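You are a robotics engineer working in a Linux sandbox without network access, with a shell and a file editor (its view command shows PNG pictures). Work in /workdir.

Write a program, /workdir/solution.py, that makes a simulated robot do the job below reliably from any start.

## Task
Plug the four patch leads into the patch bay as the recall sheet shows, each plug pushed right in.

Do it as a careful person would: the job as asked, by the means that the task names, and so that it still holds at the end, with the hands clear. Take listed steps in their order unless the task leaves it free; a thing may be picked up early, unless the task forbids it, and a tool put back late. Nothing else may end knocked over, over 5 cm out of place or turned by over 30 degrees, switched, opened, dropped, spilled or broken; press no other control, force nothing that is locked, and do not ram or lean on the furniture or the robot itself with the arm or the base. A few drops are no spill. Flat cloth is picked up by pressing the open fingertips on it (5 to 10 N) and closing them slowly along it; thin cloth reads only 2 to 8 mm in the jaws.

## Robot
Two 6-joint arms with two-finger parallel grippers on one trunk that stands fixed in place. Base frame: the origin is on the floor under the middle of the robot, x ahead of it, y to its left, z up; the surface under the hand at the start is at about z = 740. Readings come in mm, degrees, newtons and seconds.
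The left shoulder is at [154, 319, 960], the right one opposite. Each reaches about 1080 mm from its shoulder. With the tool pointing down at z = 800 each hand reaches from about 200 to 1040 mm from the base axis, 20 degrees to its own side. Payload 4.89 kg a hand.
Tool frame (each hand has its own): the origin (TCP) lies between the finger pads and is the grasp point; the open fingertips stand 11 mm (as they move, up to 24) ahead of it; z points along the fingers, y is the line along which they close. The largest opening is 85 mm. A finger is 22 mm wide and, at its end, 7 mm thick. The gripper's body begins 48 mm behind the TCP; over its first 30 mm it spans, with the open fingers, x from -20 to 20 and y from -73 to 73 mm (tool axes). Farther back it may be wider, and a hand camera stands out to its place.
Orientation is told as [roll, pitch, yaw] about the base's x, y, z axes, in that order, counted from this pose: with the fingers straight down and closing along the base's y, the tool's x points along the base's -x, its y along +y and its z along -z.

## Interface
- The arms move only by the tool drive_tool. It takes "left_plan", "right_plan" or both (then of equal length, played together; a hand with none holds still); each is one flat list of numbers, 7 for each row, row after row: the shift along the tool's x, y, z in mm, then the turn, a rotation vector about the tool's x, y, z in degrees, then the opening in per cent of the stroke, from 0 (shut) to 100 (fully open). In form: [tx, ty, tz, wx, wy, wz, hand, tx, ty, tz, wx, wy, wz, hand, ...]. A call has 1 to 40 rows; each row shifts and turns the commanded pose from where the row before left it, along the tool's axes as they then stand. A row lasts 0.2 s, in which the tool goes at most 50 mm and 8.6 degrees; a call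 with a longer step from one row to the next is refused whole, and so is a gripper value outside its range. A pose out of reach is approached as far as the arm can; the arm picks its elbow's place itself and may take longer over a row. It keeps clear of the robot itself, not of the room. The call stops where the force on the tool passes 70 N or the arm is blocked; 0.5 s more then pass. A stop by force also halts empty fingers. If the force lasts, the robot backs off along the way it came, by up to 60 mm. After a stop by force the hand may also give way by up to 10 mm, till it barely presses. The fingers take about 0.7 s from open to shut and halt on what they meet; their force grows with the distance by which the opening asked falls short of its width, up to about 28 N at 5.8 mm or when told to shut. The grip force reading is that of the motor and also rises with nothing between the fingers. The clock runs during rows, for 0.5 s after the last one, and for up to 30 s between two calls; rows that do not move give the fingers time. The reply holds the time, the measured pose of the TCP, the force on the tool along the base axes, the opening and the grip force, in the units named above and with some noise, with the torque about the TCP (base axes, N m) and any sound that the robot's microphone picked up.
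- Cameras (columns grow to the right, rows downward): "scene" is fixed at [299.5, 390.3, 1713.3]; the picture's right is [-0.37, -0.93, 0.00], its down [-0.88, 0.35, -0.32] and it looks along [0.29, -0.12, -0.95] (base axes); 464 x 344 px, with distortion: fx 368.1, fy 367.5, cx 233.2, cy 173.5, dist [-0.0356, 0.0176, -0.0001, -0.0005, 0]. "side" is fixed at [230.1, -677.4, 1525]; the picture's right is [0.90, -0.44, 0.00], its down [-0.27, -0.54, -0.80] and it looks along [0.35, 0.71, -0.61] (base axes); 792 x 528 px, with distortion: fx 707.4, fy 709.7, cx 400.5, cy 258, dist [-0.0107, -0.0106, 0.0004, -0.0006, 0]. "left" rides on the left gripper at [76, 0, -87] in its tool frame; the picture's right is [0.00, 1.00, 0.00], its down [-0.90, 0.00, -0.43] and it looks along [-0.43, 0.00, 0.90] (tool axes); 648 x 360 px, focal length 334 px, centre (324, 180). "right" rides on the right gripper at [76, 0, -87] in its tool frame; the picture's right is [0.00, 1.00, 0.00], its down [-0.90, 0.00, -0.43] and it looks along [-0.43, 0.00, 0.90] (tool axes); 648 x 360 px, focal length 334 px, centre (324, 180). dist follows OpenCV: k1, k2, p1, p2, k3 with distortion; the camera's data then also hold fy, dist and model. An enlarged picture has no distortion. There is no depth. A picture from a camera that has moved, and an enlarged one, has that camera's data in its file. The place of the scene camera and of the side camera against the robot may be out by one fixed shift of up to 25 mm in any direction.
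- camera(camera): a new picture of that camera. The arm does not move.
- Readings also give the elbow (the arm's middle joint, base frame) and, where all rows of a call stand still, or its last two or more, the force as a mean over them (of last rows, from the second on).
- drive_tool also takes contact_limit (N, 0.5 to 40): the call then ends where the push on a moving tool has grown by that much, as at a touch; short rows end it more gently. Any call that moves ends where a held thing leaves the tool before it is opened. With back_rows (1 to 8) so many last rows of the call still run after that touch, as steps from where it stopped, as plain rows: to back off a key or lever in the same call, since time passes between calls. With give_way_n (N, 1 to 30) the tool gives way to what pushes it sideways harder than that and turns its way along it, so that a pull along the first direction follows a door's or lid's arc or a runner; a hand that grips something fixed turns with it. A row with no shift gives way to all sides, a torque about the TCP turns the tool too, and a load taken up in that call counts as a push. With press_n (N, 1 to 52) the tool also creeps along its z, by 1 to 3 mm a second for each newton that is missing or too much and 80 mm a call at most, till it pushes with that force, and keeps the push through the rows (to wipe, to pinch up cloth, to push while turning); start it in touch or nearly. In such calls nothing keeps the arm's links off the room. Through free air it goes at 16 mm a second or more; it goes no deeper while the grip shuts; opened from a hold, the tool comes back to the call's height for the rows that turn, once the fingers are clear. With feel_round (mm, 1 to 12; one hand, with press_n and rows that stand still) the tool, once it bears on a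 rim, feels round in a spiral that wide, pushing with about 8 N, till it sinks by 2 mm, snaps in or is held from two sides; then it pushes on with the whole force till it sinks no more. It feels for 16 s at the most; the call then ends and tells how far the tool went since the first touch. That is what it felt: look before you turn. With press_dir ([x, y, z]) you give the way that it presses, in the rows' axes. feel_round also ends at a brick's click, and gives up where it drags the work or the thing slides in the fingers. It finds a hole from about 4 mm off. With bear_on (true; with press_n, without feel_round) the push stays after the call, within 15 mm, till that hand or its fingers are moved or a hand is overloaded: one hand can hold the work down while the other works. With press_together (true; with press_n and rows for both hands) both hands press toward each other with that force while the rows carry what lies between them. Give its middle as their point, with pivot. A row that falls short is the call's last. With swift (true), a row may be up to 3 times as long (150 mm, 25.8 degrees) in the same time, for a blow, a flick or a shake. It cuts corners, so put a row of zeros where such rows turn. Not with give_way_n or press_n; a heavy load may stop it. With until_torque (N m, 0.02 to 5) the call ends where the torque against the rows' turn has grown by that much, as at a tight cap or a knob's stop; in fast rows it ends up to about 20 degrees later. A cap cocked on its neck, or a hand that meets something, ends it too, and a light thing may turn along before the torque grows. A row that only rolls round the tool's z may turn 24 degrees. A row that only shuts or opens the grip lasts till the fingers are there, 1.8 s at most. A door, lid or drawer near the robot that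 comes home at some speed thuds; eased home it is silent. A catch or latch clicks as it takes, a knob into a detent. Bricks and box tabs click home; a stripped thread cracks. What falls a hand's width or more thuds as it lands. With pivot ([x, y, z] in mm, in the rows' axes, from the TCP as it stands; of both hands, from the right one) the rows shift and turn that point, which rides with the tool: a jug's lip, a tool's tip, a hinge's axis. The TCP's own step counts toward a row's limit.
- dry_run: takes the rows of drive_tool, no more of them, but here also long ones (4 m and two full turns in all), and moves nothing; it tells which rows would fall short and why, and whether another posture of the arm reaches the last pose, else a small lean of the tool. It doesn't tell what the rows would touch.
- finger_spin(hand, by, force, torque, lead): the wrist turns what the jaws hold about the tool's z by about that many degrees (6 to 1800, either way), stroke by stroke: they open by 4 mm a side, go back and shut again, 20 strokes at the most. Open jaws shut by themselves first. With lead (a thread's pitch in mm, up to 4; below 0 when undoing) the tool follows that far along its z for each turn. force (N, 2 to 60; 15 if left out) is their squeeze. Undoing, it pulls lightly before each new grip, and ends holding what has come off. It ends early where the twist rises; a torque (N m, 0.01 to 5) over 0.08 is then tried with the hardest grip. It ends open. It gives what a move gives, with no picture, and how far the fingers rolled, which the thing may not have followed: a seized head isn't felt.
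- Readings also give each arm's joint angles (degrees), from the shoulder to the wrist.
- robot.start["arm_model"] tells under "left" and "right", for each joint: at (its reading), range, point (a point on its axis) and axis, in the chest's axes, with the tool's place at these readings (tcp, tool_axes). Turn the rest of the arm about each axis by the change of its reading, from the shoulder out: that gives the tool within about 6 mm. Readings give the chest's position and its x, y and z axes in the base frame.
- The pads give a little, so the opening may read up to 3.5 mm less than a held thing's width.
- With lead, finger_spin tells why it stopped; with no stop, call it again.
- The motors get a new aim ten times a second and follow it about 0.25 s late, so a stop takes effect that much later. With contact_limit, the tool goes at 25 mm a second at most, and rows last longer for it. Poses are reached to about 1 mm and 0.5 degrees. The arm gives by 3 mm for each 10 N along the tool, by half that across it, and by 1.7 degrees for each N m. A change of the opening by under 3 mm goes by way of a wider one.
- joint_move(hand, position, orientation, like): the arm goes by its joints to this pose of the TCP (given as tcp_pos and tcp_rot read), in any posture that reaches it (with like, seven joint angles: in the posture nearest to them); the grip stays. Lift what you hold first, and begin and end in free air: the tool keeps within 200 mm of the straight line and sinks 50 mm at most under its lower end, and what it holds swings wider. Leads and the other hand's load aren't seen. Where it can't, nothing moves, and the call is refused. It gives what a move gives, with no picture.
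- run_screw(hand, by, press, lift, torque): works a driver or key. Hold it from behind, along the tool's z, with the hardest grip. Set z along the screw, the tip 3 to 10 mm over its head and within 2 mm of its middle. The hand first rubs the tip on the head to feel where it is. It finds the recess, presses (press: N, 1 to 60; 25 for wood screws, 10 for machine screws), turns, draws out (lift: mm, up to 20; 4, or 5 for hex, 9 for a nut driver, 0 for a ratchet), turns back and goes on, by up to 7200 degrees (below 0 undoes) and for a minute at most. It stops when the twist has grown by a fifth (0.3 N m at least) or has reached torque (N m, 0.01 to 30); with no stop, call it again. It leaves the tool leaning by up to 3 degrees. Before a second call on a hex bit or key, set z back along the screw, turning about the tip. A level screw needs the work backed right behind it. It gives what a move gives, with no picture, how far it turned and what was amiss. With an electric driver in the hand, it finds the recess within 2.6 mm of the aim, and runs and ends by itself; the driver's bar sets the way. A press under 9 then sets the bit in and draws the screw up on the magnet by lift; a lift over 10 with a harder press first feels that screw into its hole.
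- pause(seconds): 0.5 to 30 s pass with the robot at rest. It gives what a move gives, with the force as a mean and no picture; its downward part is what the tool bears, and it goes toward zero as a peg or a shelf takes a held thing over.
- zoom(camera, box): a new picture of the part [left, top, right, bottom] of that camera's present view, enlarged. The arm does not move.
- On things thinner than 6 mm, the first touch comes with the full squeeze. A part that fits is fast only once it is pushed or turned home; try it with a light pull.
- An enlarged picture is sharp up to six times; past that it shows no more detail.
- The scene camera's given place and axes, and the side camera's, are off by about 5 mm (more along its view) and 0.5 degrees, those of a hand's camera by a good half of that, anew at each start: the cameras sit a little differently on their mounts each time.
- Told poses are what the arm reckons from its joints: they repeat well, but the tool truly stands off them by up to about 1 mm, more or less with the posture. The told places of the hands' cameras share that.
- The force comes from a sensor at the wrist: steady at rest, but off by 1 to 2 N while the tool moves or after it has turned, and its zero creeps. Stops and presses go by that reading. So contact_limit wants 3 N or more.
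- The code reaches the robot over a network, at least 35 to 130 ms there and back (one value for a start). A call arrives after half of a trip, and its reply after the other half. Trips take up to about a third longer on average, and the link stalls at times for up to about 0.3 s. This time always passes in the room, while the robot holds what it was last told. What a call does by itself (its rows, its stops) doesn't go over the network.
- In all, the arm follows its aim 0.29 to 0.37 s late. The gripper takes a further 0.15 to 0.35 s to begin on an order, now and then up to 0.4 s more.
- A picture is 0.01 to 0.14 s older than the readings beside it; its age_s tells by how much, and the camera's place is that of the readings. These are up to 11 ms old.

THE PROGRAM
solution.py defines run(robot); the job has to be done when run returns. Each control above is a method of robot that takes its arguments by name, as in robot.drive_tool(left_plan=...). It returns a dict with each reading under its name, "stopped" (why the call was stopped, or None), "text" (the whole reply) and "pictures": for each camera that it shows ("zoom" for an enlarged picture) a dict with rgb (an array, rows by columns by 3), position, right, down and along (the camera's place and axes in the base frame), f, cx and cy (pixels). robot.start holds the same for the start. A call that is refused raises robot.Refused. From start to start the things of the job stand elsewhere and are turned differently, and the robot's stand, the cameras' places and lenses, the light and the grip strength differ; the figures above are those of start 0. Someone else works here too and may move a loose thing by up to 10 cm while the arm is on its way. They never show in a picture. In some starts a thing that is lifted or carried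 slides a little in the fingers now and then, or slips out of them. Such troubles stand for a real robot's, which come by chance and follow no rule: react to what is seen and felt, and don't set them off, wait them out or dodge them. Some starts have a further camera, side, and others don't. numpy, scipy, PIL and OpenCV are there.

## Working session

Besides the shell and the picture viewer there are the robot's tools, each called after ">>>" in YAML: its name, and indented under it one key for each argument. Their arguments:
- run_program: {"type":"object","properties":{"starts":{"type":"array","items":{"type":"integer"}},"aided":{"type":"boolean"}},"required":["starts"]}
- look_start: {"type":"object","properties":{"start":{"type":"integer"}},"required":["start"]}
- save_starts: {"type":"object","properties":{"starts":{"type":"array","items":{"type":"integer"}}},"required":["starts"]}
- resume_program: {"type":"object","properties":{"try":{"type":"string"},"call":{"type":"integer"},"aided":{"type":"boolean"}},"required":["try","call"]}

Start 0 reads:
time: 0.0
left_tcp_pos: [391.0, 544.3, 1000.5]
left_tcp_rot: [0.0, -0.1, 0.0]
left_force: [0.0, 0.0, 0.0]
left_wrist_torque: [0.0, 0.0, 0.0]
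left_gripper_width: 85.2
left_gripper_force: 0.1
left_joint angles: [-42.9, -20.3, 0.0, 127.6, 107.3, 90.0, -42.8]
left_elbow: [-43.0, 314.0, 1359.1]
right_tcp_pos: [560.1, 32.3, 1050.7]
right_tcp_rot: [0.1, -0.1, 0.0]
right_force: [0.0, 0.0, 0.0]
right_wrist_torque: [0.0, 0.0, 0.0]
right_gripper_width: 85.2
right_gripper_force: 0.0
right_joint angles: [30.7, 23.9, 0.0, 74.3, 98.3, 90.0, 30.7]
right_elbow: [205.2, -325.9, 1347.9]
chest position: [-0.1, 0.0, 959.9]
chest axes: [[1.0, 0.0, 0.0], [0.0, 1.0, 0.0], [0.0, 0.0, 1.0]]
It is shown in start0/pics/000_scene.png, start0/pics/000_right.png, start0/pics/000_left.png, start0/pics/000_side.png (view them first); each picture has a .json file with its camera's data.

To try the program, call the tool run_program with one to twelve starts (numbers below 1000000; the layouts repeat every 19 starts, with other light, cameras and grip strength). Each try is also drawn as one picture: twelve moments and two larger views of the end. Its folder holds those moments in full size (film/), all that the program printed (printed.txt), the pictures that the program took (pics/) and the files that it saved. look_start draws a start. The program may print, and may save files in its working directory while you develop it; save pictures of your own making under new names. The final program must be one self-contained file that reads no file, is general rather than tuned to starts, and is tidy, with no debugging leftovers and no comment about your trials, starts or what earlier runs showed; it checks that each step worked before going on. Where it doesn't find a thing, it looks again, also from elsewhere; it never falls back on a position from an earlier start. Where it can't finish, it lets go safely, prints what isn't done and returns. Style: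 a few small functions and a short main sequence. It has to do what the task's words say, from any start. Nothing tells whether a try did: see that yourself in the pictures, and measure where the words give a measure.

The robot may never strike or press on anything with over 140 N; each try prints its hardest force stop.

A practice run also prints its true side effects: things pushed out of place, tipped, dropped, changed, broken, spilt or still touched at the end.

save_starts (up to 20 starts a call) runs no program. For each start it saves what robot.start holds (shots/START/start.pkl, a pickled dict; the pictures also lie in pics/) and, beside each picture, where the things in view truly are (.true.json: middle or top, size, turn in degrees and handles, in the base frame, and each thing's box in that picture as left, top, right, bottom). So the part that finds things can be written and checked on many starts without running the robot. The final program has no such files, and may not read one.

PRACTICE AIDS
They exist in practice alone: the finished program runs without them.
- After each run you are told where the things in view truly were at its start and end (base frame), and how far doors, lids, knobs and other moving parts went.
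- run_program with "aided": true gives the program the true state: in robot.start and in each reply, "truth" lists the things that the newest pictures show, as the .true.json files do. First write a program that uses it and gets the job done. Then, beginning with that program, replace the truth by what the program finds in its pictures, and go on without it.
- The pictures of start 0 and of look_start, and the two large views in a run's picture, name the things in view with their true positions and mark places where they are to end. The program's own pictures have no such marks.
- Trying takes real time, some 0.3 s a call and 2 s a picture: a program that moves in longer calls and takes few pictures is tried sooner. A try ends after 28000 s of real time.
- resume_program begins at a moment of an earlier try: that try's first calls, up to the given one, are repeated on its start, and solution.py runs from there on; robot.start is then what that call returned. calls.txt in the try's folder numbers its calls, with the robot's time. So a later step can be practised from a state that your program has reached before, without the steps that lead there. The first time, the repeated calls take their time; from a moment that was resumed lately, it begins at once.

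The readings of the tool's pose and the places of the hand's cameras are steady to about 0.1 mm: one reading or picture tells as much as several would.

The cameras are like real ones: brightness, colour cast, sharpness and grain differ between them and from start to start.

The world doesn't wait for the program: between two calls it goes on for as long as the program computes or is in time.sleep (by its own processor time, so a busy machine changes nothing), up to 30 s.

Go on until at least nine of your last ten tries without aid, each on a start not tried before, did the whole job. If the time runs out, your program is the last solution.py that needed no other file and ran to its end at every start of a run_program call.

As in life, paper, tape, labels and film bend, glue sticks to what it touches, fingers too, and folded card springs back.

```bash
cd /workdir; ls -laR . | head -50; cat start0/pics/*.json | head -150; nproc; free -g; python3 -c "import cv2, scipy, numpy; print(cv2.__version__, scipy.__version__, numpy.__version__)"
```

```text
.:
total 16
drwxr-xr-x  4 agent agent 4096 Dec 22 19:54 .
drwxr-xr-x 22 root  root  4096 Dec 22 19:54 ..
drwxr-xr-x  2 agent agent 4096 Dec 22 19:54 pics
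drwxr-xr-x  3 agent agent 4096 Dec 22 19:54 start0

./pics:
total 8
drwxr-xr-x 2 agent agent 4096 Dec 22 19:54 .
drwxr-xr-x 4 agent agent 4096 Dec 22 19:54 ..

./start0:
total 12
drwxr-xr-x 3 agent agent 4096 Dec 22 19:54 .
drwxr-xr-x 4 agent agent 4096 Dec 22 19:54 ..
drwxr-xr-x 2 agent agent 4096 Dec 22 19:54 pics

./start0/pics:
total 1476
drwxr-xr-x 2 agent agent   4096 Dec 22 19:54 .
drwxr-xr-x 3 agent agent   4096 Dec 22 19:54 ..
-rw-r--r-- 1 agent agent    191 Jan  1  1970 000_left.json
-rw-r--r-- 1 agent agent 333990 Jan  1  1970 000_left.png
-rw-r--r-- 1 agent agent    194 Jan  1  1970 000_right.json
-rw-r--r-- 1 agent agent 310810 Jan  1  1970 000_right.png
-rw-r--r-- 1 agent agent    277 Jan  1  1970 000_scene.json
-rw-r--r-- 1 agent agent 273759 Jan  1  1970 000_scene.png
-rw-r--r-- 1 agent agent    275 Jan  1  1970 000_side.json
-rw-r--r-- 1 agent agent 563810 Jan  1  1970 000_side.png
{"position": [314.4, 544.2, 1086.3], "right": [0.0012, 1.0, -0.0007], "down": [0.9028, -0.0008, 0.43], "along": [0.43, -0.0012, -0.9028], "f": 334.1, "cx": 324.0, "cy": 180.0, "age_s": 0.045}{"position": [482.8, 33.0, 1137.1], "right": [0.0019, 1.0, -0.0002], "down": [0.9026, -0.0017, 0.4304], "along": [0.4304, -0.0011, -0.9026], "f": 334.1, "cx": 324.0, "cy": 180.0, "age_s": 0.034}{"position": [299.5, 390.3, 1713.3], "right": [-0.3696, -0.9292, 0.0], "down": [-0.8813, 0.3506, -0.3168], "along": [0.2943, -0.1171, -0.9485], "f": 368.1, "cx": 233.2, "cy": 173.5, "fy": 367.5, "dist": [-0.0356, 0.0176, -0.0001, -0.0005, 0], "model": "radial", "age_s": 0.081}{"position": [230.1, -677.4, 1525.0], "right": [0.8959, -0.4444, 0.0], "down": [-0.269, -0.5423, -0.796], "along": [0.3537, 0.7131, -0.6053], "f": 707.4, "cx": 400.5, "cy": 258.0, "fy": 709.7, "dist": [-0.0107, -0.0106, 0.0004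, -0.0006, 0], "model": "radial", "age_s": 0.079}2
               total        used        free      shared  buff/cache   available
Mem:               3           0           3           0           0           3
Swap:              0           0           0
4.12.0 1.16.1 2.3.5
```

View /workdir/start0/pics/000_scene.png

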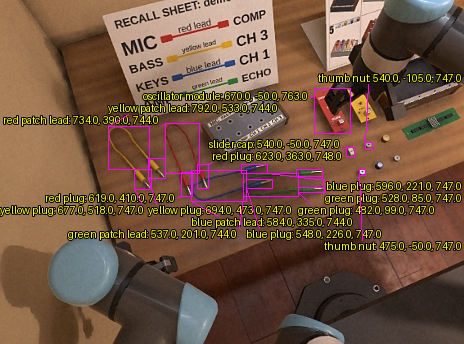

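View /workdir/start0/pics/000_side.png

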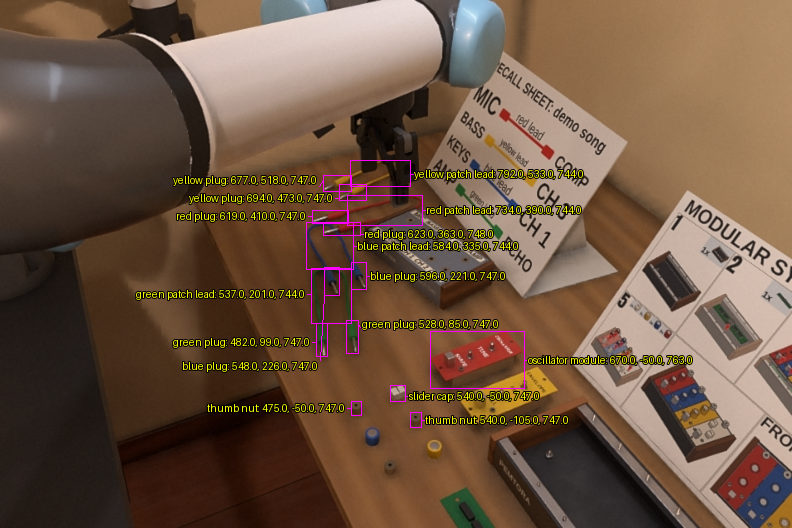

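View /workdir/start0/pics/000_right.png

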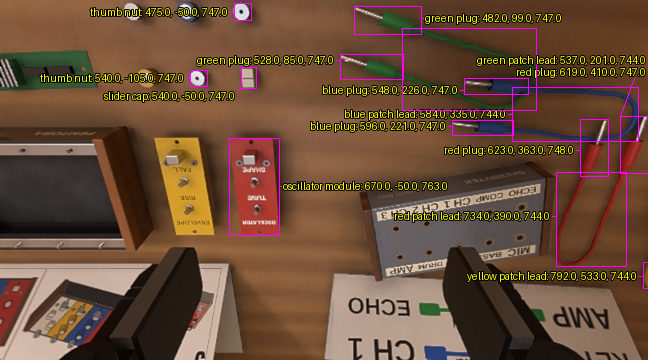

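View /workdir/start0/pics/000_left.png

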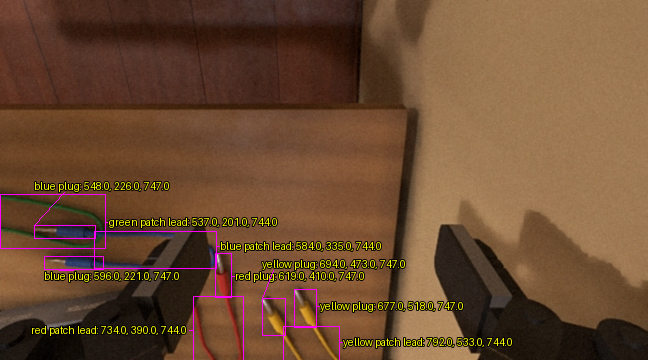

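>>> save_starts:
  starts: [0,1,2,3,4,5,6,7,8,9,10,11,12,13,14,15,16,17,18]

```text
shots/0: start.pkl, pics/000_scene.true.json, pics/000_right.true.json, pics/000_left.true.json, pics/000_side.true.json
shots/1: start.pkl, pics/000_scene.true.json, pics/000_right.true.json, pics/000_left.true.json, pics/000_side.true.json
shots/2: start.pkl, pics/000_scene.true.json, pics/000_right.true.json, pics/000_left.true.json, pics/000_side.true.json
shots/3: start.pkl, pics/000_scene.true.json, pics/000_right.true.json, pics/000_left.true.json, pics/000_side.true.json
shots/4: start.pkl, pics/000_scene.true.json, pics/000_right.true.json, pics/000_left.true.json, pics/000_side.true.json
shots/5: start.pkl, pics/000_scene.true.json, pics/000_right.true.json, pics/000_left.true.json, pics/000_side.true.json
shots/6: start.pkl, pics/000_scene.true.json, pics/000_right.true.json, pics/000_left.true.json, pics/000_side.true.json
shots/7: start.pkl, pics/000_scene.true.json, pics/000_right.true.json, pics/000_left.true.json, pics/000_side.true.json
shots/8: start.pkl, pics/000_scene.true.json, pics/000_right.true.json, pics/000_left.true.json, pics/000_side.true.json
shots/9: start.pkl, pics/000_scene.true.json, pics/000_right.true.json, pics/000_left.true.json, pics/000_side.true.json
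shots/10: start.pkl, pics/000_scene.true.json, pics/000_right.true.json, pics/000_left.true.json, pics/000_side.true.json
shots/11: start.pkl, pics/000_scene.true.json, pics/000_right.true.json, pics/000_left.true.json, pics/000_side.true.json
shots/12: start.pkl, pics/000_scene.true.json, pics/000_right.true.json, pics/000_left.true.json, pics/000_side.true.json
shots/13: start.pkl, pics/000_scene.true.json, pics/000_right.true.json, pics/000_left.true.json, pics/000_side.true.json
shots/14: start.pkl, pics/000_scene.true.json, pics/000_right.true.json, pics/000_left.true.json, pics/000_side.true.json
shots/15: start.pkl, pics/000_scene.true.json, pics/000_right.true.json, pics/000_left.true.json, pics/000_side.true.json
shots/16: start.pkl, pics/000_scene.true.json, pics/000_right.true.json, pics/000_left.true.json, pics/000_side.true.json
shots/17: start.pkl, pics/000_scene.true.json, pics/000_right.true.json, pics/000_left.true.json, pics/000_side.true.json
shots/18: start.pkl, pics/000_scene.true.json, pics/000_right.true.json, pics/000_left.true.json, pics/000_side.true.json
```

```bash
cd /workdir; ls -R shots/0; cat shots/0/pics/000_scene.true.json; python3 -c "
import pickle
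d=pickle.load(open('shots/0/start.pkl','rb'))
for k,v in d.items():
    if k=='pictures':
        for c,p in v.items(): print(c,{a:(b.shape if a=='rgb' else b) for a,b in p.items()})
    else: print(k,v)
"
```

```text
shots/0:
pics
start.pkl

shots/0/pics:
000_left.json
000_left.png
000_left.true.json
000_right.json
000_right.png
000_right.true.json
000_scene.json
000_scene.png
000_scene.true.json
000_side.json
000_side.png
000_side.true.json
{"time_s": 0.0, "things": [{"name": "red patch lead", "centre": [734.0, 390.0, 744.0], "corners": [[653.0, 411.0, 747.0], [657.0, 363.0, 747.0], [802.0, 381.0, 743.0], [801.0, 406.0, 742.0]], "top_z": 747.0, "box": [165, 123, 199, 173]}, {"name": "red plug", "centre": [623.0, 363.0, 748.0], "size": [14.0, 14.0, 72.0], "yaw": -152.0, "tilt": 92, "foot_top_z": [740.0, 756.0], "box": [197, 164, 208, 188]}, {"name": "red plug", "centre": [619.0, 410.0, 747.0], "size": [14.0, 14.0, 72.0], "yaw": 114.0, "tilt": 90, "foot_top_z": [740.0, 754.0], "box": [181, 172, 192, 196]}, {"name": "yellow patch lead", "centre": [792.0, 533.0, 744.0], "corners": [[709.0, 529.0, 747.0], [726.0, 484.0, 747.0], [857.0, 540.0, 742.0], [849.0, 566.0, 742.0]], "top_z": 747.0, "box": [108, 126, 149, 169]}, {"name": "yellow plug", "centre": [694.0, 473.0, 747.0], "size": [14.0, 14.0, 72.0], "yaw": -98.0, "tilt": 90, "foot_top_z": [740.0, 754.0], "box": [148, 158, 165, 178]}, {"name": "yellow plug", "centre": [677.0, 518.0, 747.0], "size": [14.0, 14.0, 72.0], "yaw": 124.0, "tilt": 90, "foot_top_z": [740.0, 754.0], "box": [134, 169, 151, 189]}, {"name": "blue patch lead", "centre": [584.0, 335.0, 744.0], "corners": [[552.0, 260.0, 747.0], [600.0, 254.0, 747.0], [606.0, 396.0, 742.0], [571.0, 394.0, 743.0]], "top_z": 747.0, "box": [191, 170, 246, 201]}, {"name": "blue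 plug", "centre": [596.0, 221.0, 747.0], "size": [14.0, 14.0, 72.0], "yaw": -119.0, "tilt": 90, "foot_top_z": [740.0, 754.0], "box": [241, 164, 267, 173]}, {"name": "blue plug", "centre": [548.0, 226.0, 747.0], "size": [14.0, 14.0, 72.0], "yaw": 156.0, "tilt": 90, "foot_top_z": [740.0, 754.0], "box": [246, 179, 272, 188]}, {"name": "green patch lead", "centre": [537.0, 201.0, 744.0], "corners": [[492.0, 132.0, 747.0], [538.0, 118.0, 747.0], [571.0, 250.0, 743.0], [532.0, 265.0, 743.0]], "top_z": 747.0, "box": [243, 173, 298, 196]}, {"name": "green plug", "centre": [528.0, 85.0, 747.0], "size": [14.0, 14.0, 72.0], "yaw": -67.0, "tilt": 90, "foot_top_z": [740.0, 754.0], "box": [296, 169, 322, 176]}, {"name": "green plug", "centre": [482.0, 99.0, 747.0], "size": [14.0, 14.0, 72.0], "yaw": -105.0, "tilt": 90, "foot_top_z": [740.0, 754.0], "box": [298, 187, 324, 192]}, {"name": "slider cap", "centre": [540.0, -50.0, 747.0], "size": [13.0, 20.0, 14.0], "yaw": -90.0, "tilt": 0, "foot_top_z": [740.0, 754.0], "box": [346, 147, 354, 156]}, {"name": "thumb nut", "centre": [475.0, -50.0, 747.0], "size": [14.0, 14.0, 14.0], "yaw": 90.0, "tilt": 0, "foot_top_z": [740.0, 754.0], "box": [359, 169, 365, 175]}, {"name": "oscillator module", "centre": [670.0, -50.0, 763.0], "size": [50.0, 132.0, 47.0], "yaw": -90.0, "tilt": 0, "foot_top_z": [740.0, 787.0], "box": [314, 88, 350, 133]}, {"name": "thumb nut", "centre": [540.0, -105.0, 747.0], "size": [14.0, 14.0, 14.0], "yaw": 90.0, "tilt": 0, "foot_top_z": [740.0, 754.0], "box": [365, 142, 372, 148]}]}stopped None
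text time: 0.0
left_tcp_pos: [391.0, 544.3, 1000.5]
left_tcp_rot: [0.0, -0.1, 0.0]
left_force: [0.0, 0.0, 0.0]
left_wrist_torque: [0.0, 0.0, 0.0]
left_gripper_width: 85.2
left_gripper_force: 0.1
left_joint angles: [-42.9, -20.3, 0.0, 127.6, 107.3, 90.0, -42.8]
left_elbow: [-43.0, 314.0, 1359.1]
right_tcp_pos: [560.1, 32.3, 1050.7]
right_tcp_rot: [0.1, -0.1, 0.0]
right_force: [0.0, 0.0, 0.0]
right_wrist_torque: [0.0, 0.0, 0.0]
right_gripper_width: 85.2
right_gripper_force: 0.0
right_joint angles: [30.7, 23.9, 0.0, 74.3, 98.3, 90.0, 30.7]
right_elbow: [205.2, -325.9, 1347.9]
chest position: [-0.1, 0.0, 959.9]
chest axes: [[1.0, 0.0, 0.0], [0.0, 1.0, 0.0], [0.0, 0.0, 1.0]]
time 0.0
left_tcp_pos [391.0, 544.3, 1000.5]
left_tcp_rot [0.0, -0.1, 0.0]
left_force [0.0, 0.0, 0.0]
left_wrist_torque [0.0, 0.0, 0.0]
left_gripper_width 85.2
left_gripper_force 0.1
left_joint angles [-42.9, -20.3, 0.0, 127.6, 107.3, 90.0, -42.8]
left_elbow [-43.0, 314.0, 1359.1]
right_tcp_pos [560.1, 32.3, 1050.7]
right_tcp_rot [0.1, -0.1, 0.0]
right_force [0.0, 0.0, 0.0]
right_wrist_torque [0.0, 0.0, 0.0]
right_gripper_width 85.2
right_gripper_force 0.0
right_joint angles [30.7, 23.9, 0.0, 74.3, 98.3, 90.0, 30.7]
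right_elbow [205.2, -325.9, 1347.9]
chest position [-0.1, 0.0, 959.9]
chest axes [[1.0, 0.0, 0.0], [0.0, 1.0, 0.0], [0.0, 0.0, 1.0]]
scene {'position': array([ 299.5,  390.3, 1713.3]), 'right': array([-0.3696, -0.9292,  0.    ]), 'down': array([-0.8813,  0.3506, -0.3168]), 'along': array([ 0.2943, -0.1171, -0.9485]), 'f': 368.1, 'cx': 233.2, 'cy': 173.5, 'fy': 367.5, 'dist': array([-0.0356,  0.0176, -0.0001, -0.0005,  0.    ]), 'model': 'radial', 'age_s': 0.081, 'rgb': (344, 464, 3)}
right {'position': array([ 482.8,   33. , 1137.1]), 'right': array([ 1.9e-03,  1.0e+00, -2.0e-04]), 'down': array([ 0.9026, -0.0017,  0.4304]), 'along': array([ 0.4304, -0.0011, -0.9026]), 'f': 334.1, 'cx': 324.0, 'cy': 180.0, 'age_s': 0.034, 'rgb': (360, 648, 3)}
left {'position': array([ 314.4,  544.2, 1086.3]), 'right': array([ 1.2e-03,  1.0e+00, -7.0e-04]), 'down': array([ 9.028e-01, -8.000e-04,  4.300e-01]), 'along': array([ 0.43  , -0.0012, -0.9028]), 'f': 334.1, 'cx': 324.0, 'cy': 180.0, 'age_s': 0.045, 'rgb': (360, 648, 3)}
side {'position': array([ 230.1, -677.4, 1525. ]), 'right': array([ 0.8959, -0.4444,  0.    ]), 'down': array([-0.269 , -0.5423, -0.796 ]), 'along': array([ 0.3537,  0.7131, -0.6053]), 'f': 707.4, 'cx': 400.5, 'cy': 258.0, 'fy': 709.7, 'dist': array([-0.0107, -0.0106,  0.0004, -0.0006,  0.    ]), 'model': 'radial', 'age_s': 0.079, 'rgb': (528, 792, 3)}
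arm_model {'left': {'at': [-42.88, -20.33, 0.0, 127.55, 107.3, 89.96, -42.84], 'range': [[-170.0, 170.0], [-95.0, 112.0], [0.0, 0.0], [2.0, 164.0], [-66.0, 273.0], [-170.0, 170.0], [-175.0, 175.0]], 'point': [[60.0, 420.0, 0.0], [153.9, 318.9, 0.0], [153.9, 318.9, 0.0], [-43.4, 314.4, 398.5], [231.0, 569.2, 282.4], [317.4, 476.1, 282.4], [390.8, 544.2, 182.6]], 'axis': [[0.0, 0.0, -1.0], [-0.6805, 0.7328, 0.0], [0.0, 0.0, 0.0], [-0.6805, 0.7328, 0.0], [0.6805, -0.7328, 0.0], [0.7328, 0.6805, 0.0012], [-0.0013, -0.0003, 1.0]], 'slides': [False, False, False, False, False, False, False], 'tcp': [391.0, 544.3, 40.5], 'tool_axes': [[-1.0, -0.0007, -0.0013], [-0.0007, 1.0, 0.0003], [0.0013, 0.0003, -1.0]]}, 'right': {'at': [30.68, 23.93, 0.0, 74.28, 98.33, 90.0, 30.69], 'range': [[-170.0, 170.0], [-95.0, 112.0], [0.0, 0.0], [2.0, 164.0], [-66.0, 273.0], [-170.0, 170.0], [-175.0, 175.0]], 'point': [[60.0, -420.0, 0.0], [-10.4, -301.3, 0.0], [-10.4, -301.3, 0.0], [204.7, -326.0, 388.5], [538.4, -128.1, 332.5], [473.6, -18.8, 332.5], [559.7, 32.3, 232.7]], 'axis': [[0.0, 0.0, 1.0], [-0.5102, 0.86, 0.0], [0.0, 0.0, 0.0], [-0.5102, 0.86, 0.0], [0.5102, -0.86, 0.0], [-0.86, -0.5102, -0.002], [0.0017, 0.001, -1.0]], 'slides': [False, False, False, False, False, False, False], 'tcp': [560.0, 32.4, 90.7], 'tool_axes': [[-1.0, 0.0002, -0.0017], [0.0002, 1.0, 0.001], [0.0017, 0.001, -1.0]]}}
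```

```bash
cd /workdir; mkdir -p dev; python3 -c "
import pickle, numpy as np, cv2
ims=[]
for s in range(19):
    d=pickle.load(open(f'shots/{s}/start.pkl','rb'))
    print(s, list(d['pictures']), d['left_tcp_pos'], d['left_tcp_rot'], d['right_tcp_pos'], d['right_tcp_rot'], [ (c,p['rgb'].shape, round(p['f']), p['position']) for c,p in d['pictures'].items() if c in('scene','side')])
    im=cv2.resize(d['pictures']['scene']['rgb'],(464,344)).copy()
    cv2.putText(im,str(s),(5,20),0,0.7,(255,255,0),2)
    ims.append(im)
ims.append(ims[0]*0)
for k in range(2):
    sub=ims[k*12:(k+1)*12]
    rows=[np.hstack(sub[i:i+4]) for i in range(0,len(sub),4)]
    cv2.imwrite(f'dev/scenes{k}.png',np.vstack(rows)[...,::-1])
"
```

```text
0 ['scene', 'right', 'left', 'side'] [391.0, 544.3, 1000.5] [0.0, -0.1, 0.0] [560.1, 32.3, 1050.7] [0.1, -0.1, 0.0] [('scene', (344, 464, 3), 368, array([ 299.5,  390.3, 1713.3])), ('side', (528, 792, 3), 707, array([ 230.1, -677.4, 1525. ]))]
1 ['scene', 'right', 'left', 'side'] [315.3, 463.4, 1083.8] [0.0, 0.0, 0.0] [556.1, 71.1, 1046.6] [0.0, 0.0, -0.1] [('scene', (344, 464, 3), 377, array([ 525.8,  501.9, 1708.9])), ('side', (528, 792, 3), 499, array([1102.3,   10.2, 1476. ]))]
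2 ['scene', 'right', 'left', 'side'] [476.1, 438.0, 1011.4] [0.0, 0.0, 0.1] [559.0, -42.8, 1008.6] [0.0, 0.0, 0.0] [('scene', (344, 464, 3), 318, array([ 488.7,  284.2, 1710.4])), ('side', (528, 792, 3), 707, array([ 362.5, -767.6, 1489.9]))]
3 ['scene', 'right', 'left', 'side'] [415.4, 376.3, 1095.3] [0.0, 0.0, 0.0] [554.7, -81.6, 1014.8] [0.0, 0.0, 0.0] [('scene', (344, 464, 3), 376, array([ 518.6,   87.3, 1718.7])), ('side', (528, 792, 3), 487, array([1096. ,   45.4, 1584.1]))]
4 ['scene', 'right', 'left', 'side'] [448.0, 336.4, 1060.2] [0.0, 0.0, 0.0] [557.0, -64.1, 1032.2] [0.0, 0.0, 0.0] [('scene', (344, 464, 3), 348, array([ 346.5,  186.5, 1700.7])), ('side', (528, 792, 3), 659, array([ 598. , -409.6, 1463.2]))]
5 ['scene', 'right', 'left', 'side'] [362.2, 427.5, 1090.9] [0.0, 0.0, 0.0] [599.2, -42.8, 1018.8] [0.0, 0.0, 0.0] [('scene', (344, 464, 3), 412, array([ 510.7,  449.1, 1727.8])), ('side', (528, 792, 3), 665, array([ 183.7, -111.3, 1577. ]))]
6 ['scene', 'right', 'left', 'side'] [425.0, 561.3, 1014.3] [-0.1, 0.0, 0.0] [554.4, 82.5, 1036.5] [0.0, 0.0, 0.0] [('scene', (344, 464, 3), 322, array([ 501.3,  311.5, 1714.5])), ('side', (528, 792, 3), 554, array([1072.8,   79.8, 1503.1]))]
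7 ['scene', 'right', 'left', 'side'] [450.7, 463.9, 1030.0] [0.0, 0.0, 0.0] [560.5, -17.9, 1045.7] [0.0, -0.1, 0.0] [('scene', (344, 464, 3), 317, array([ 643.5,  247.1, 1743.5])), ('side', (528, 792, 3), 635, array([ 679.8, -397.2, 1425.5]))]
8 ['scene', 'right', 'left', 'side'] [455.2, 400.0, 1071.1] [0.0, 0.0, 0.0] [560.5, 1.9, 1055.6] [0.0, -0.1, 0.0] [('scene', (344, 464, 3), 350, array([ 454. ,  227.3, 1672.8])), ('side', (528, 792, 3), 707, array([ 515.4, -375.8, 1837.5]))]
9 ['scene', 'right', 'left', 'side'] [472.2, 441.7, 1011.3] [0.0, 0.0, 0.0] [559.1, -29.4, 1085.8] [0.1, 0.1, -0.2] [('scene', (344, 464, 3), 380, array([ 598.2,  460.4, 1700.1])), ('side', (528, 792, 3), 707, array([ 868. , -630.8, 1686.3]))]
10 ['scene', 'right', 'left', 'side'] [483.0, 424.2, 1008.8] [-0.1, 0.0, 0.0] [627.7, -80.3, 1021.0] [0.0, 0.0, 0.0] [('scene', (344, 464, 3), 344, array([ 472.6,  141.3, 1749. ])), ('side', (528, 792, 3), 557, array([1134.3,  419. , 1571. ]))]
11 ['scene', 'right', 'left', 'side'] [510.6, 422.9, 1069.4] [0.0, 0.0, 0.0] [560.4, 2.6, 1056.6] [0.0, -0.1, 0.0] [('scene', (344, 464, 3), 336, array([ 521.2,  313.4, 1750.9])), ('side', (528, 792, 3), 661, array([ 737.5, -401. , 1479.5]))]
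12 ['scene', 'right', 'left', 'side'] [422.6, 368.2, 1096.3] [0.0, 0.0, 0.0] [556.5, -66.7, 1091.6] [0.0, 0.0, 0.0] [('scene', (344, 464, 3), 293, array([ 541. ,  149.5, 1738.5])), ('side', (528, 792, 3), 660, array([ 527.2, -497.2, 1317.4]))]
13 ['scene', 'right', 'left', 'side'] [429.5, 360.3, 1054.1] [0.0, -0.1, -0.1] [640.7, -108.7, 1028.3] [0.0, 0.0, 0.0] [('scene', (344, 464, 3), 362, array([ 393.4,  303.1, 1678.1])), ('side', (528, 792, 3), 565, array([1049.7, -296.9, 1461.3]))]
14 ['scene', 'right', 'left', 'side'] [432.4, 356.6, 1070.9] [0.0, 0.0, 0.0] [558.9, -44.3, 1054.5] [0.0, -0.1, 0.0] [('scene', (344, 464, 3), 328, array([ 523.6,  165. , 1743.6])), ('side', (528, 792, 3), 707, array([ 420.5, -463.8, 1328.4]))]
15 ['scene', 'right', 'left', 'side'] [357.3, 431.9, 1072.8] [0.0, 0.0, 0.1] [560.3, -6.4, 1014.8] [0.0, 0.0, 0.0] [('scene', (344, 464, 3), 337, array([ 338. ,  282.5, 1732.1])), ('side', (528, 792, 3), 707, array([  243.9, -1068.8,  1757.4]))]
16 ['scene', 'right', 'left', 'side'] [487.5, 590.4, 1033.5] [0.0, 0.1, 0.0] [469.1, 69.2, 1061.3] [0.0, 0.0, 0.0] [('scene', (344, 464, 3), 342, array([ 465.5,  312.6, 1731.7])), ('side', (528, 792, 3), 607, array([ 812.3, -261.2, 1425. ]))]
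17 ['scene', 'right', 'left', 'side'] [448.1, 498.1, 1041.9] [0.0, 0.0, 0.1] [472.4, 37.3, 1104.5] [0.2, 0.2, -0.1] [('scene', (344, 464, 3), 308, array([ 444.4,  307.3, 1727.4])), ('side', (528, 792, 3), 599, array([ 784. , -346.2, 1372.5]))]
18 ['scene', 'right', 'left', 'side'] [396.5, 396.4, 1036.8] [0.0, 0.0, -0.1] [554.4, -83.6, 1088.2] [0.0, 0.0, 0.0] [('scene', (344, 464, 3), 328, array([ 660.5,  312.6, 1761. ])), ('side', (528, 792, 3), 510, array([1256.7,  153. , 1601. ]))]
```

View /workdir/dev/scenes0.png

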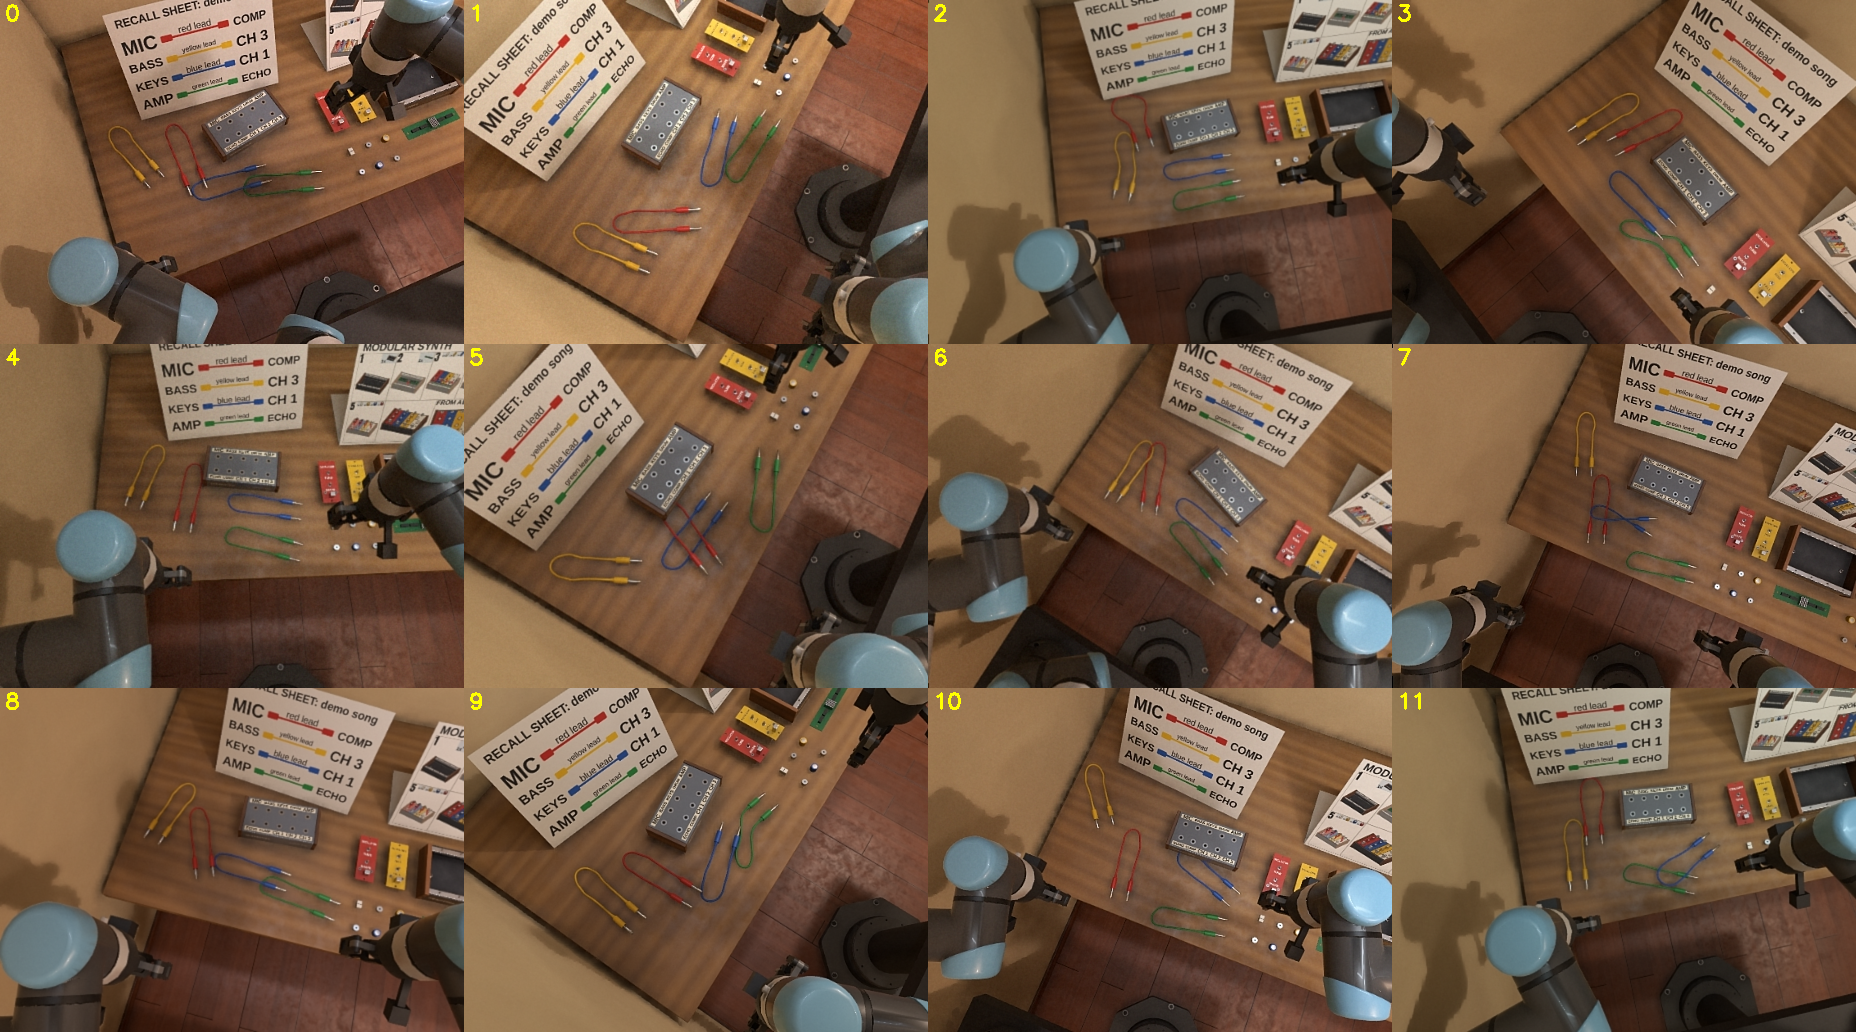

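View /workdir/dev/scenes1.png

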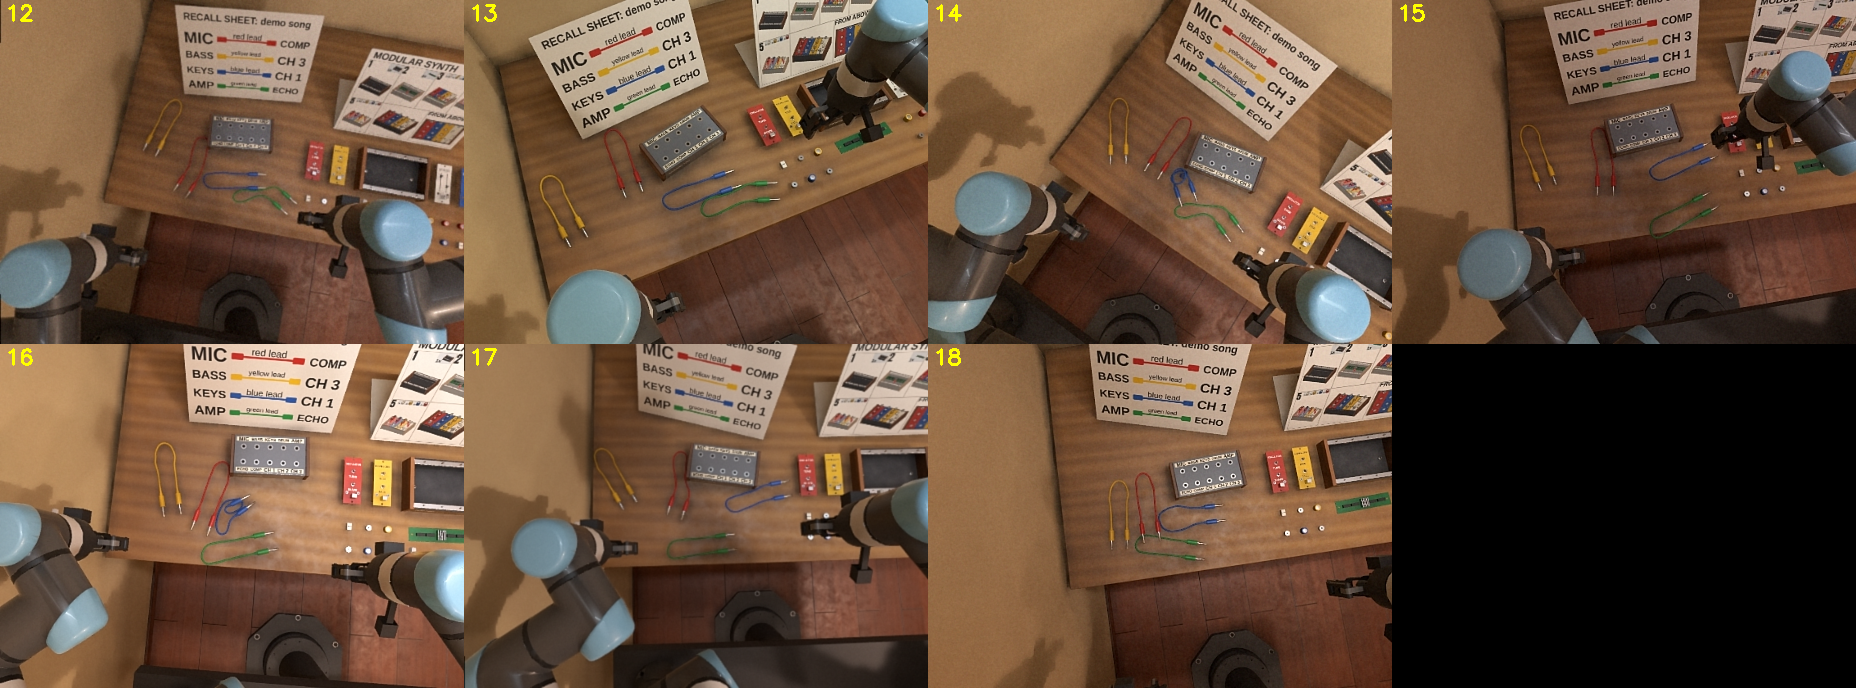

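```bash
cd /workdir; python3 -c "
import json,glob
for s in range(19):
    th={}
    for f in glob.glob(f'shots/{s}/pics/*.true.json'):
        for t in json.load(open(f))['things']:
            th[(t['name'],tuple(t['centre']))]=t
    print('--',s, sorted(set(k[0] for k in th if 'plug' not in k[0] and 'lead' not in k[0])))
    print('   ', ' '.join(f\"{k[0][0]}{tuple(int(x) for x in k[1])}t{t['tilt']}\" for k,t in sorted(th.items()) if 'plug' in k[0]))
"
```

```text
-- 0 ['oscillator module', 'slider cap', 'thumb nut']
    b(548, 226, 747)t90 b(596, 221, 747)t90 g(482, 99, 747)t90 g(528, 85, 747)t90 r(619, 410, 747)t90 r(623, 363, 748)t92 y(677, 518, 747)t90 y(694, 473, 747)t90
-- 1 ['knob', 'slider cap', 'thumb nut']
    b(593, 139, 747)t90 b(639, 150, 747)t90 g(492, 100, 747)t90 g(539, 94, 747)t90 r(571, 443, 747)t90 r(596, 402, 747)t90 y(636, 585, 747)t90 y(640, 537, 747)t90
-- 2 ['knob', 'slider cap', 'thumb nut']
    b(639, 71, 747)t90 b(688, 71, 747)t90 g(554, 55, 747)t90 g(602, 58, 747)t90 r(775, 324, 747)t90 r(783, 277, 747)t90 y(621, 358, 747)t90 y(638, 403, 747)t90
-- 3 ['knob', 'slider cap', 'thumb nut']
    b(635, 103, 748)t91 b(683, 104, 747)t90 g(614, 0, 747)t90 g(661, -5, 747)t90 r(726, 308, 747)t90 r(737, 355, 747)t90 y(671, 404, 747)t90 y(676, 452, 747)t90
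-- 4 ['knob', 'slider cap', 'thumb nut']
    b(670, 25, 747)t90 b(717, 15, 747)t90 g(553, 39, 747)t90 g(598, 25, 747)t90 r(668, 301, 747)t90 r(677, 348, 747)t90 y(743, 441, 747)t90 y(758, 487, 747)t90
-- 5 ['oscillator module', 'slider cap', 'thumb nut']
    b(588, 200, 748)t91 b(637, 196, 747)t89 g(526, 11, 747)t90 g(570, 29, 747)t90 r(551, 294, 747)t88 r(571, 332, 747)t87 y(701, 451, 747)t90 y(722, 408, 747)t90
-- 6 ['knob', 'slider cap', 'thumb nut']
    b(597, 179, 747)t90 b(644, 172, 747)t90 g(505, 164, 747)t90 g(550, 148, 747)t90 r(594, 444, 747)t90 r(608, 401, 747)t90 y(572, 544, 747)t90 y(579, 507, 747)t88
-- 7 ['knob', 'slider cap', 'thumb nut']
    b(748, 228, 749)t95 b(787, 229, 747)t90 g(653, 54, 747)t90 g(701, 61, 747)t90 r(678, 381, 747)t90 r(694, 335, 747)t88 y(860, 504, 747)t90 y(877, 460, 747)t90
-- 8 ['knob', 'slider cap', 'thumb nut']
    b(733, 183, 747)t89 b(781, 178, 747)t90 g(687, 41, 747)t90 g(735, 34, 747)t90 r(736, 407, 747)t90 r(754, 362, 747)t90 y(809, 519, 747)t90 y(821, 566, 747)t90
-- 9 ['knob', 'slider cap', 'thumb nut']
    b(695, 139, 747)t90 b(740, 153, 747)t90 g(661, 30, 747)t90 g(708, 18, 747)t90 r(727, 356, 747)t90 r(728, 309, 747)t91 y(806, 437, 747)t90 y(812, 484, 747)t90
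-- 10 ['knob', 'slider cap', 'thumb nut']
    b(654, 29, 747)t90 b(699, 12, 747)t90 g(549, 15, 747)t90 g(596, 24, 747)t90 r(573, 335, 747)t90 r(581, 288, 747)t90 y(750, 469, 747)t90 y(778, 430, 747)t90
-- 11 ['knob', 'slider cap', 'thumb nut']
    b(644, 18, 747)t90 b(687, 40, 747)t90 g(547, 126, 747)t90 g(591, 107, 747)t90 r(768, 327, 747)t90 r(773, 374, 747)t90 y(643, 398, 747)t90 y(647, 446, 747)t90
-- 12 ['knob', 'slider cap', 'thumb nut']
    b(644, 80, 747)t90 b(690, 87, 747)t90 g(593, -9, 747)t90 g(634, -34, 747)t90 r(598, 297, 747)t90 r(615, 342, 747)t90 y(723, 433, 747)t90 y(735, 480, 747)t90
-- 13 ['knob', 'slider cap', 'thumb nut']
    b(680, 68, 747)t90 b(728, 67, 747)t90 g(615, -13, 747)t90 g(660, -28, 747)t90 r(795, 289, 747)t90 r(795, 337, 747)t90 y(718, 514, 747)t90 y(728, 467, 747)t90
-- 14 ['knob', 'slider cap', 'thumb nut']
    b(641, 194, 747)t91 b(679, 165, 747)t90 g(625, 22, 747)t90 g(670, 5, 747)t90 r(680, 323, 747)t90 r(681, 275, 747)t90 y(634, 441, 747)t90 y(661, 402, 747)t90
-- 15 ['oscillator module', 'slider cap', 'thumb nut']
    b(597, -8, 747)t90 b(644, 4, 747)t90 g(442, 22, 747)t90 g(488, 37, 747)t90 r(563, 289, 747)t90 r(570, 336, 747)t90 y(608, 514, 747)t90 y(621, 467, 747)t90
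-- 16 ['knob', 'slider cap', 'thumb nut']
    b(618, 297, 747)t90 b(641, 316, 751)t99 g(503, 230, 747)t90 g(549, 243, 747)t90 r(566, 391, 747)t90 r(579, 437, 747)t90 y(612, 534, 747)t90 y(623, 488, 747)t90
-- 17 ['knob', 'slider cap', 'thumb nut']
    b(605, 30, 747)t90 b(652, 38, 747)t90 g(441, 215, 747)t90 g(489, 220, 747)t90 r(575, 340, 747)t90 r(591, 385, 747)t90 y(609, 551, 747)t90 y(633, 509, 747)t90
-- 18 ['knob', 'slider cap', 'thumb nut']
    b(744, 115, 747)t90 b(792, 114, 747)t90 g(642, 199, 747)t90 g(688, 186, 747)t90 r(743, 293, 748)t91 r(743, 342, 748)t92 y(732, 392, 747)t90 y(737, 440, 747)t90
```

```bash
cd /workdir; cat > solution.py <<'EOF'
import numpy as np, pickle
from scipy.spatial.transform import Rotation as Rot
R0=np.diag([-1.,1,-1])
def rot(rpy): return Rot.from_euler('xyz',rpy,degrees=True).as_matrix()@R0
def rows(p0,Ra,p1,Rb,g):
    rv=Rot.from_matrix(Ra.T@Rb).as_rotvec()
    n=int(max(1,np.ceil(np.linalg.norm(p1-p0)/40),np.ceil(np.degrees(np.linalg.norm(rv))/8)))
    out=[];R=Ra
    for i in range(n):
        out+=list(R.T@(p1-p0)/n)+list(np.degrees(rv)/n)+[g]
        R=R@Rot.from_rotvec(rv/n).as_matrix()
    return [float(x) for x in out]
def run(robot):
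    st=robot.start
    print(st.get('truth'))
    def go(h,p,rpy,g=100):
        nonlocal st
        st=robot.drive_tool(**{h+'_plan':rows(np.array(st[h+'_tcp_pos']),rot(st[h+'_tcp_rot']),np.array(p,float),rot(rpy),g)})
        print(st['text']); print(list(st.keys()), list(st['pictures']))
    r=robot.zoom(camera='scene',box=[190,70,310,160]); print(r['text'], r['pictures']['zoom']['rgb'].shape)
    r=robot.zoom(camera='scene',box=[100,100,330,220]); print(r['pictures']['zoom']['rgb'].shape)
    go('right',[500,-150,1050],[0,0,0])
    go('left',[640,260,900],[0,0,0])
    r=robot.camera(camera='left'); print(r['text'])
    r=robot.zoom(camera='left',box=[162,60,486,240]); print(r['pictures']['zoom']['rgb'].shape)
    go('left',[600,260,830],[0,-40,0])
    r=robot.camera(camera='left')
    go('left',[620,400,830],[0,0,0])
    r=robot.camera(camera='left')
    r=robot.zoom(camera='left',box=[162,60,486,240])
    r=robot.camera(camera='side')
    r=robot.zoom(camera='side',box=[300,170,520,330])
EOF
```

```text
(no output)
```

>>> run_program:
  starts: [0]
  aided: true

```text
start 0: the program ran to its end; ended at 11 s after 13 calls; force stops 0; side effects: none; picture: runs/002_start0/film.png
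truly, at the start (base frame, mm): red patch lead middle [734.0, 390.0, 744.0]; red plug middle [623.0, 363.0, 748.0], turned -152.0 degrees; red plug middle [619.0, 410.0, 747.0], turned 114.0 degrees; yellow patch lead middle [792.0, 533.0, 744.0]; yellow plug middle [694.0, 473.0, 747.0], turned -98.0 degrees; yellow plug middle [677.0, 518.0, 747.0], turned 124.0 degrees; blue patch lead middle [584.0, 335.0, 744.0]; blue plug middle [596.0, 221.0, 747.0], turned -119.0 degrees; blue plug middle [548.0, 226.0, 747.0], turned 156.0 degrees; green patch lead middle [537.0, 201.0, 744.0]; green plug middle [528.0, 85.0, 747.0], turned -67.0 degrees; green plug middle [482.0, 99.0, 747.0], turned -105.0 degrees; slider cap middle [540.0, -50.0, 747.0], turned -90.0 degrees; thumb nut middle [475.0, -50.0, 747.0], turned 90.0 degrees; oscillator module middle [670.0, -50.0, 763.0], turned -90.0 degrees; thumb nut middle [540.0, -105.0, 747.0], turned 90.0 degrees
truly, at the end (base frame, mm): red patch lead middle [734.0, 390.0, 744.0]; red plug middle [623.0, 363.0, 748.0], turned -152.0 degrees; red plug middle [619.0, 410.0, 747.0], turned 114.0 degrees; yellow patch lead middle [792.0, 533.0, 744.0]; yellow plug middle [694.0, 473.0, 747.0], turned -98.0 degrees; yellow plug middle [677.0, 518.0, 747.0], turned 124.0 degrees; blue patch lead middle [584.0, 335.0, 744.0]; blue plug middle [596.0, 221.0, 747.0], turned -119.0 degrees; blue plug middle [548.0, 226.0, 747.0], turned 156.0 degrees; green patch lead middle [537.0, 201.0, 744.0]; green plug middle [528.0, 85.0, 747.0], turned -67.0 degrees; green plug middle [482.0, 99.0, 747.0], turned -105.0 degrees; patch bay middle [718.0, 198.0, 766.0], turned -78.0 degrees; thumb nut middle [475.0, -160.0, 747.0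], turned 90.0 degrees; knob middle [540.0, -160.0, 748.0], turned -90.0 degrees; knob middle [475.0, -105.0, 748.0], turned -90.0 degrees
', "left joints allow a turn about the tool's z of", 'chest position', 'chest axes', 'truth', 'pictures'] []
taken
(360, 648, 3)
time: 8.6
left_tcp_pos: [600.4, 259.0, 829.7]
left_tcp_rot: [0.4, -39.8, -0.1]
left_force: [1.0, 0.9, 0.4]
left_wrist_torque: [-0.13, 0.17, -0.02]
left_gripper_width: 85.2
left_gripper_force: 0.1
left_joint angles: [4.1, 29.9, 0.0, 134.2, 203.8, 92.9, 3.1]
left_elbow: [271.0, 398.0, 1328.9]
right_tcp_pos: [499.6, -149.8, 1049.9]
right_tcp_rot: [0.1, -0.1, 0.0]
right_force: [0.2, 0.3, 0.1]
right_wrist_torque: [-0.03, 0.03, 0.02]
right_gripper_width: 85.2
right_gripper_force: 0.0
right_joint angles: [16.5, 2.3, 0.0, 101.4, 103.8, 90.0, 16.5]
right_elbow: [74.2, -407.9, 1384.8]
left joints allow a turn about the tool's z of: [170.0, -170.0]
chest position: [-0.1, 0.0, 959.9]
chest axes: [[1.0, 0.0, 0.0], [0.0, 1.0, 0.0], [0.0, 0.0, 1.0]]
['stopped', 'text', 'time', 'left_tcp_pos', 'left_tcp_rot', 'left_force', 'left_wrist_torque', 'left_gripper_width', 'left_gripper_force', 'left_joint angles', 'left_elbow', 'right_tcp_pos', 'right_tcp_rot', 'right_force', 'right_wrist_torque', 'right_gripper_width', 'right_gripper_force', 'right_joint angles', 'right_elbow', "left joints allow a turn about the tool's z of", 'chest position', 'chest axes', 'truth', 'pictures'] []
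time: 10.5
left_tcp_pos: [620.3, 400.7, 830.3]
left_tcp_rot: [-0.4, 0.1, -0.1]
left_force: [0.1, -0.6, 0.1]
left_wrist_torque: [0.09, 0.01, -0.01]
left_gripper_width: 85.2
left_gripper_force: 0.1
left_joint angles: [-12.0, 23.3, 0.0, 111.9, 135.0, 89.7, -12.1]
left_elbow: [225.9, 447.9, 1350.1]
right_tcp_pos: [499.7, -149.8, 1050.0]
right_tcp_rot: [0.1, -0.1, 0.0]
right_force: [-0.4, 0.4, -0.1]
right_wrist_torque: [-0.05, -0.06, 0.0]
right_gripper_width: 85.2
right_gripper_force: 0.1
right_joint angles: [16.5, 2.3, 0.0, 101.4, 103.9, 90.0, 16.5]
right_elbow: [74.2, -407.9, 1384.8]
left joints allow a turn about the tool's z of: [160.0, -180.0]
chest position: [-0.1, 0.0, 959.9]
chest axes: [[1.0, 0.0001, 0.0], [-0.0001, 1.0, 0.0], [0.0, 0.0, 1.0]]
['stopped', 'text', 'time', 'left_tcp_pos', 'left_tcp_rot', 'left_force', 'left_wrist_torque', 'left_gripper_width', 'left_gripper_force', 'left_joint angles', 'left_elbow', 'right_tcp_pos', 'right_tcp_rot', 'right_force', 'right_wrist_torque', 'right_gripper_width', 'right_gripper_force', 'right_joint angles', 'right_elbow', "left joints allow a turn about the tool's z of", 'chest position', 'chest axes', 'truth', 'pictures'] []
```

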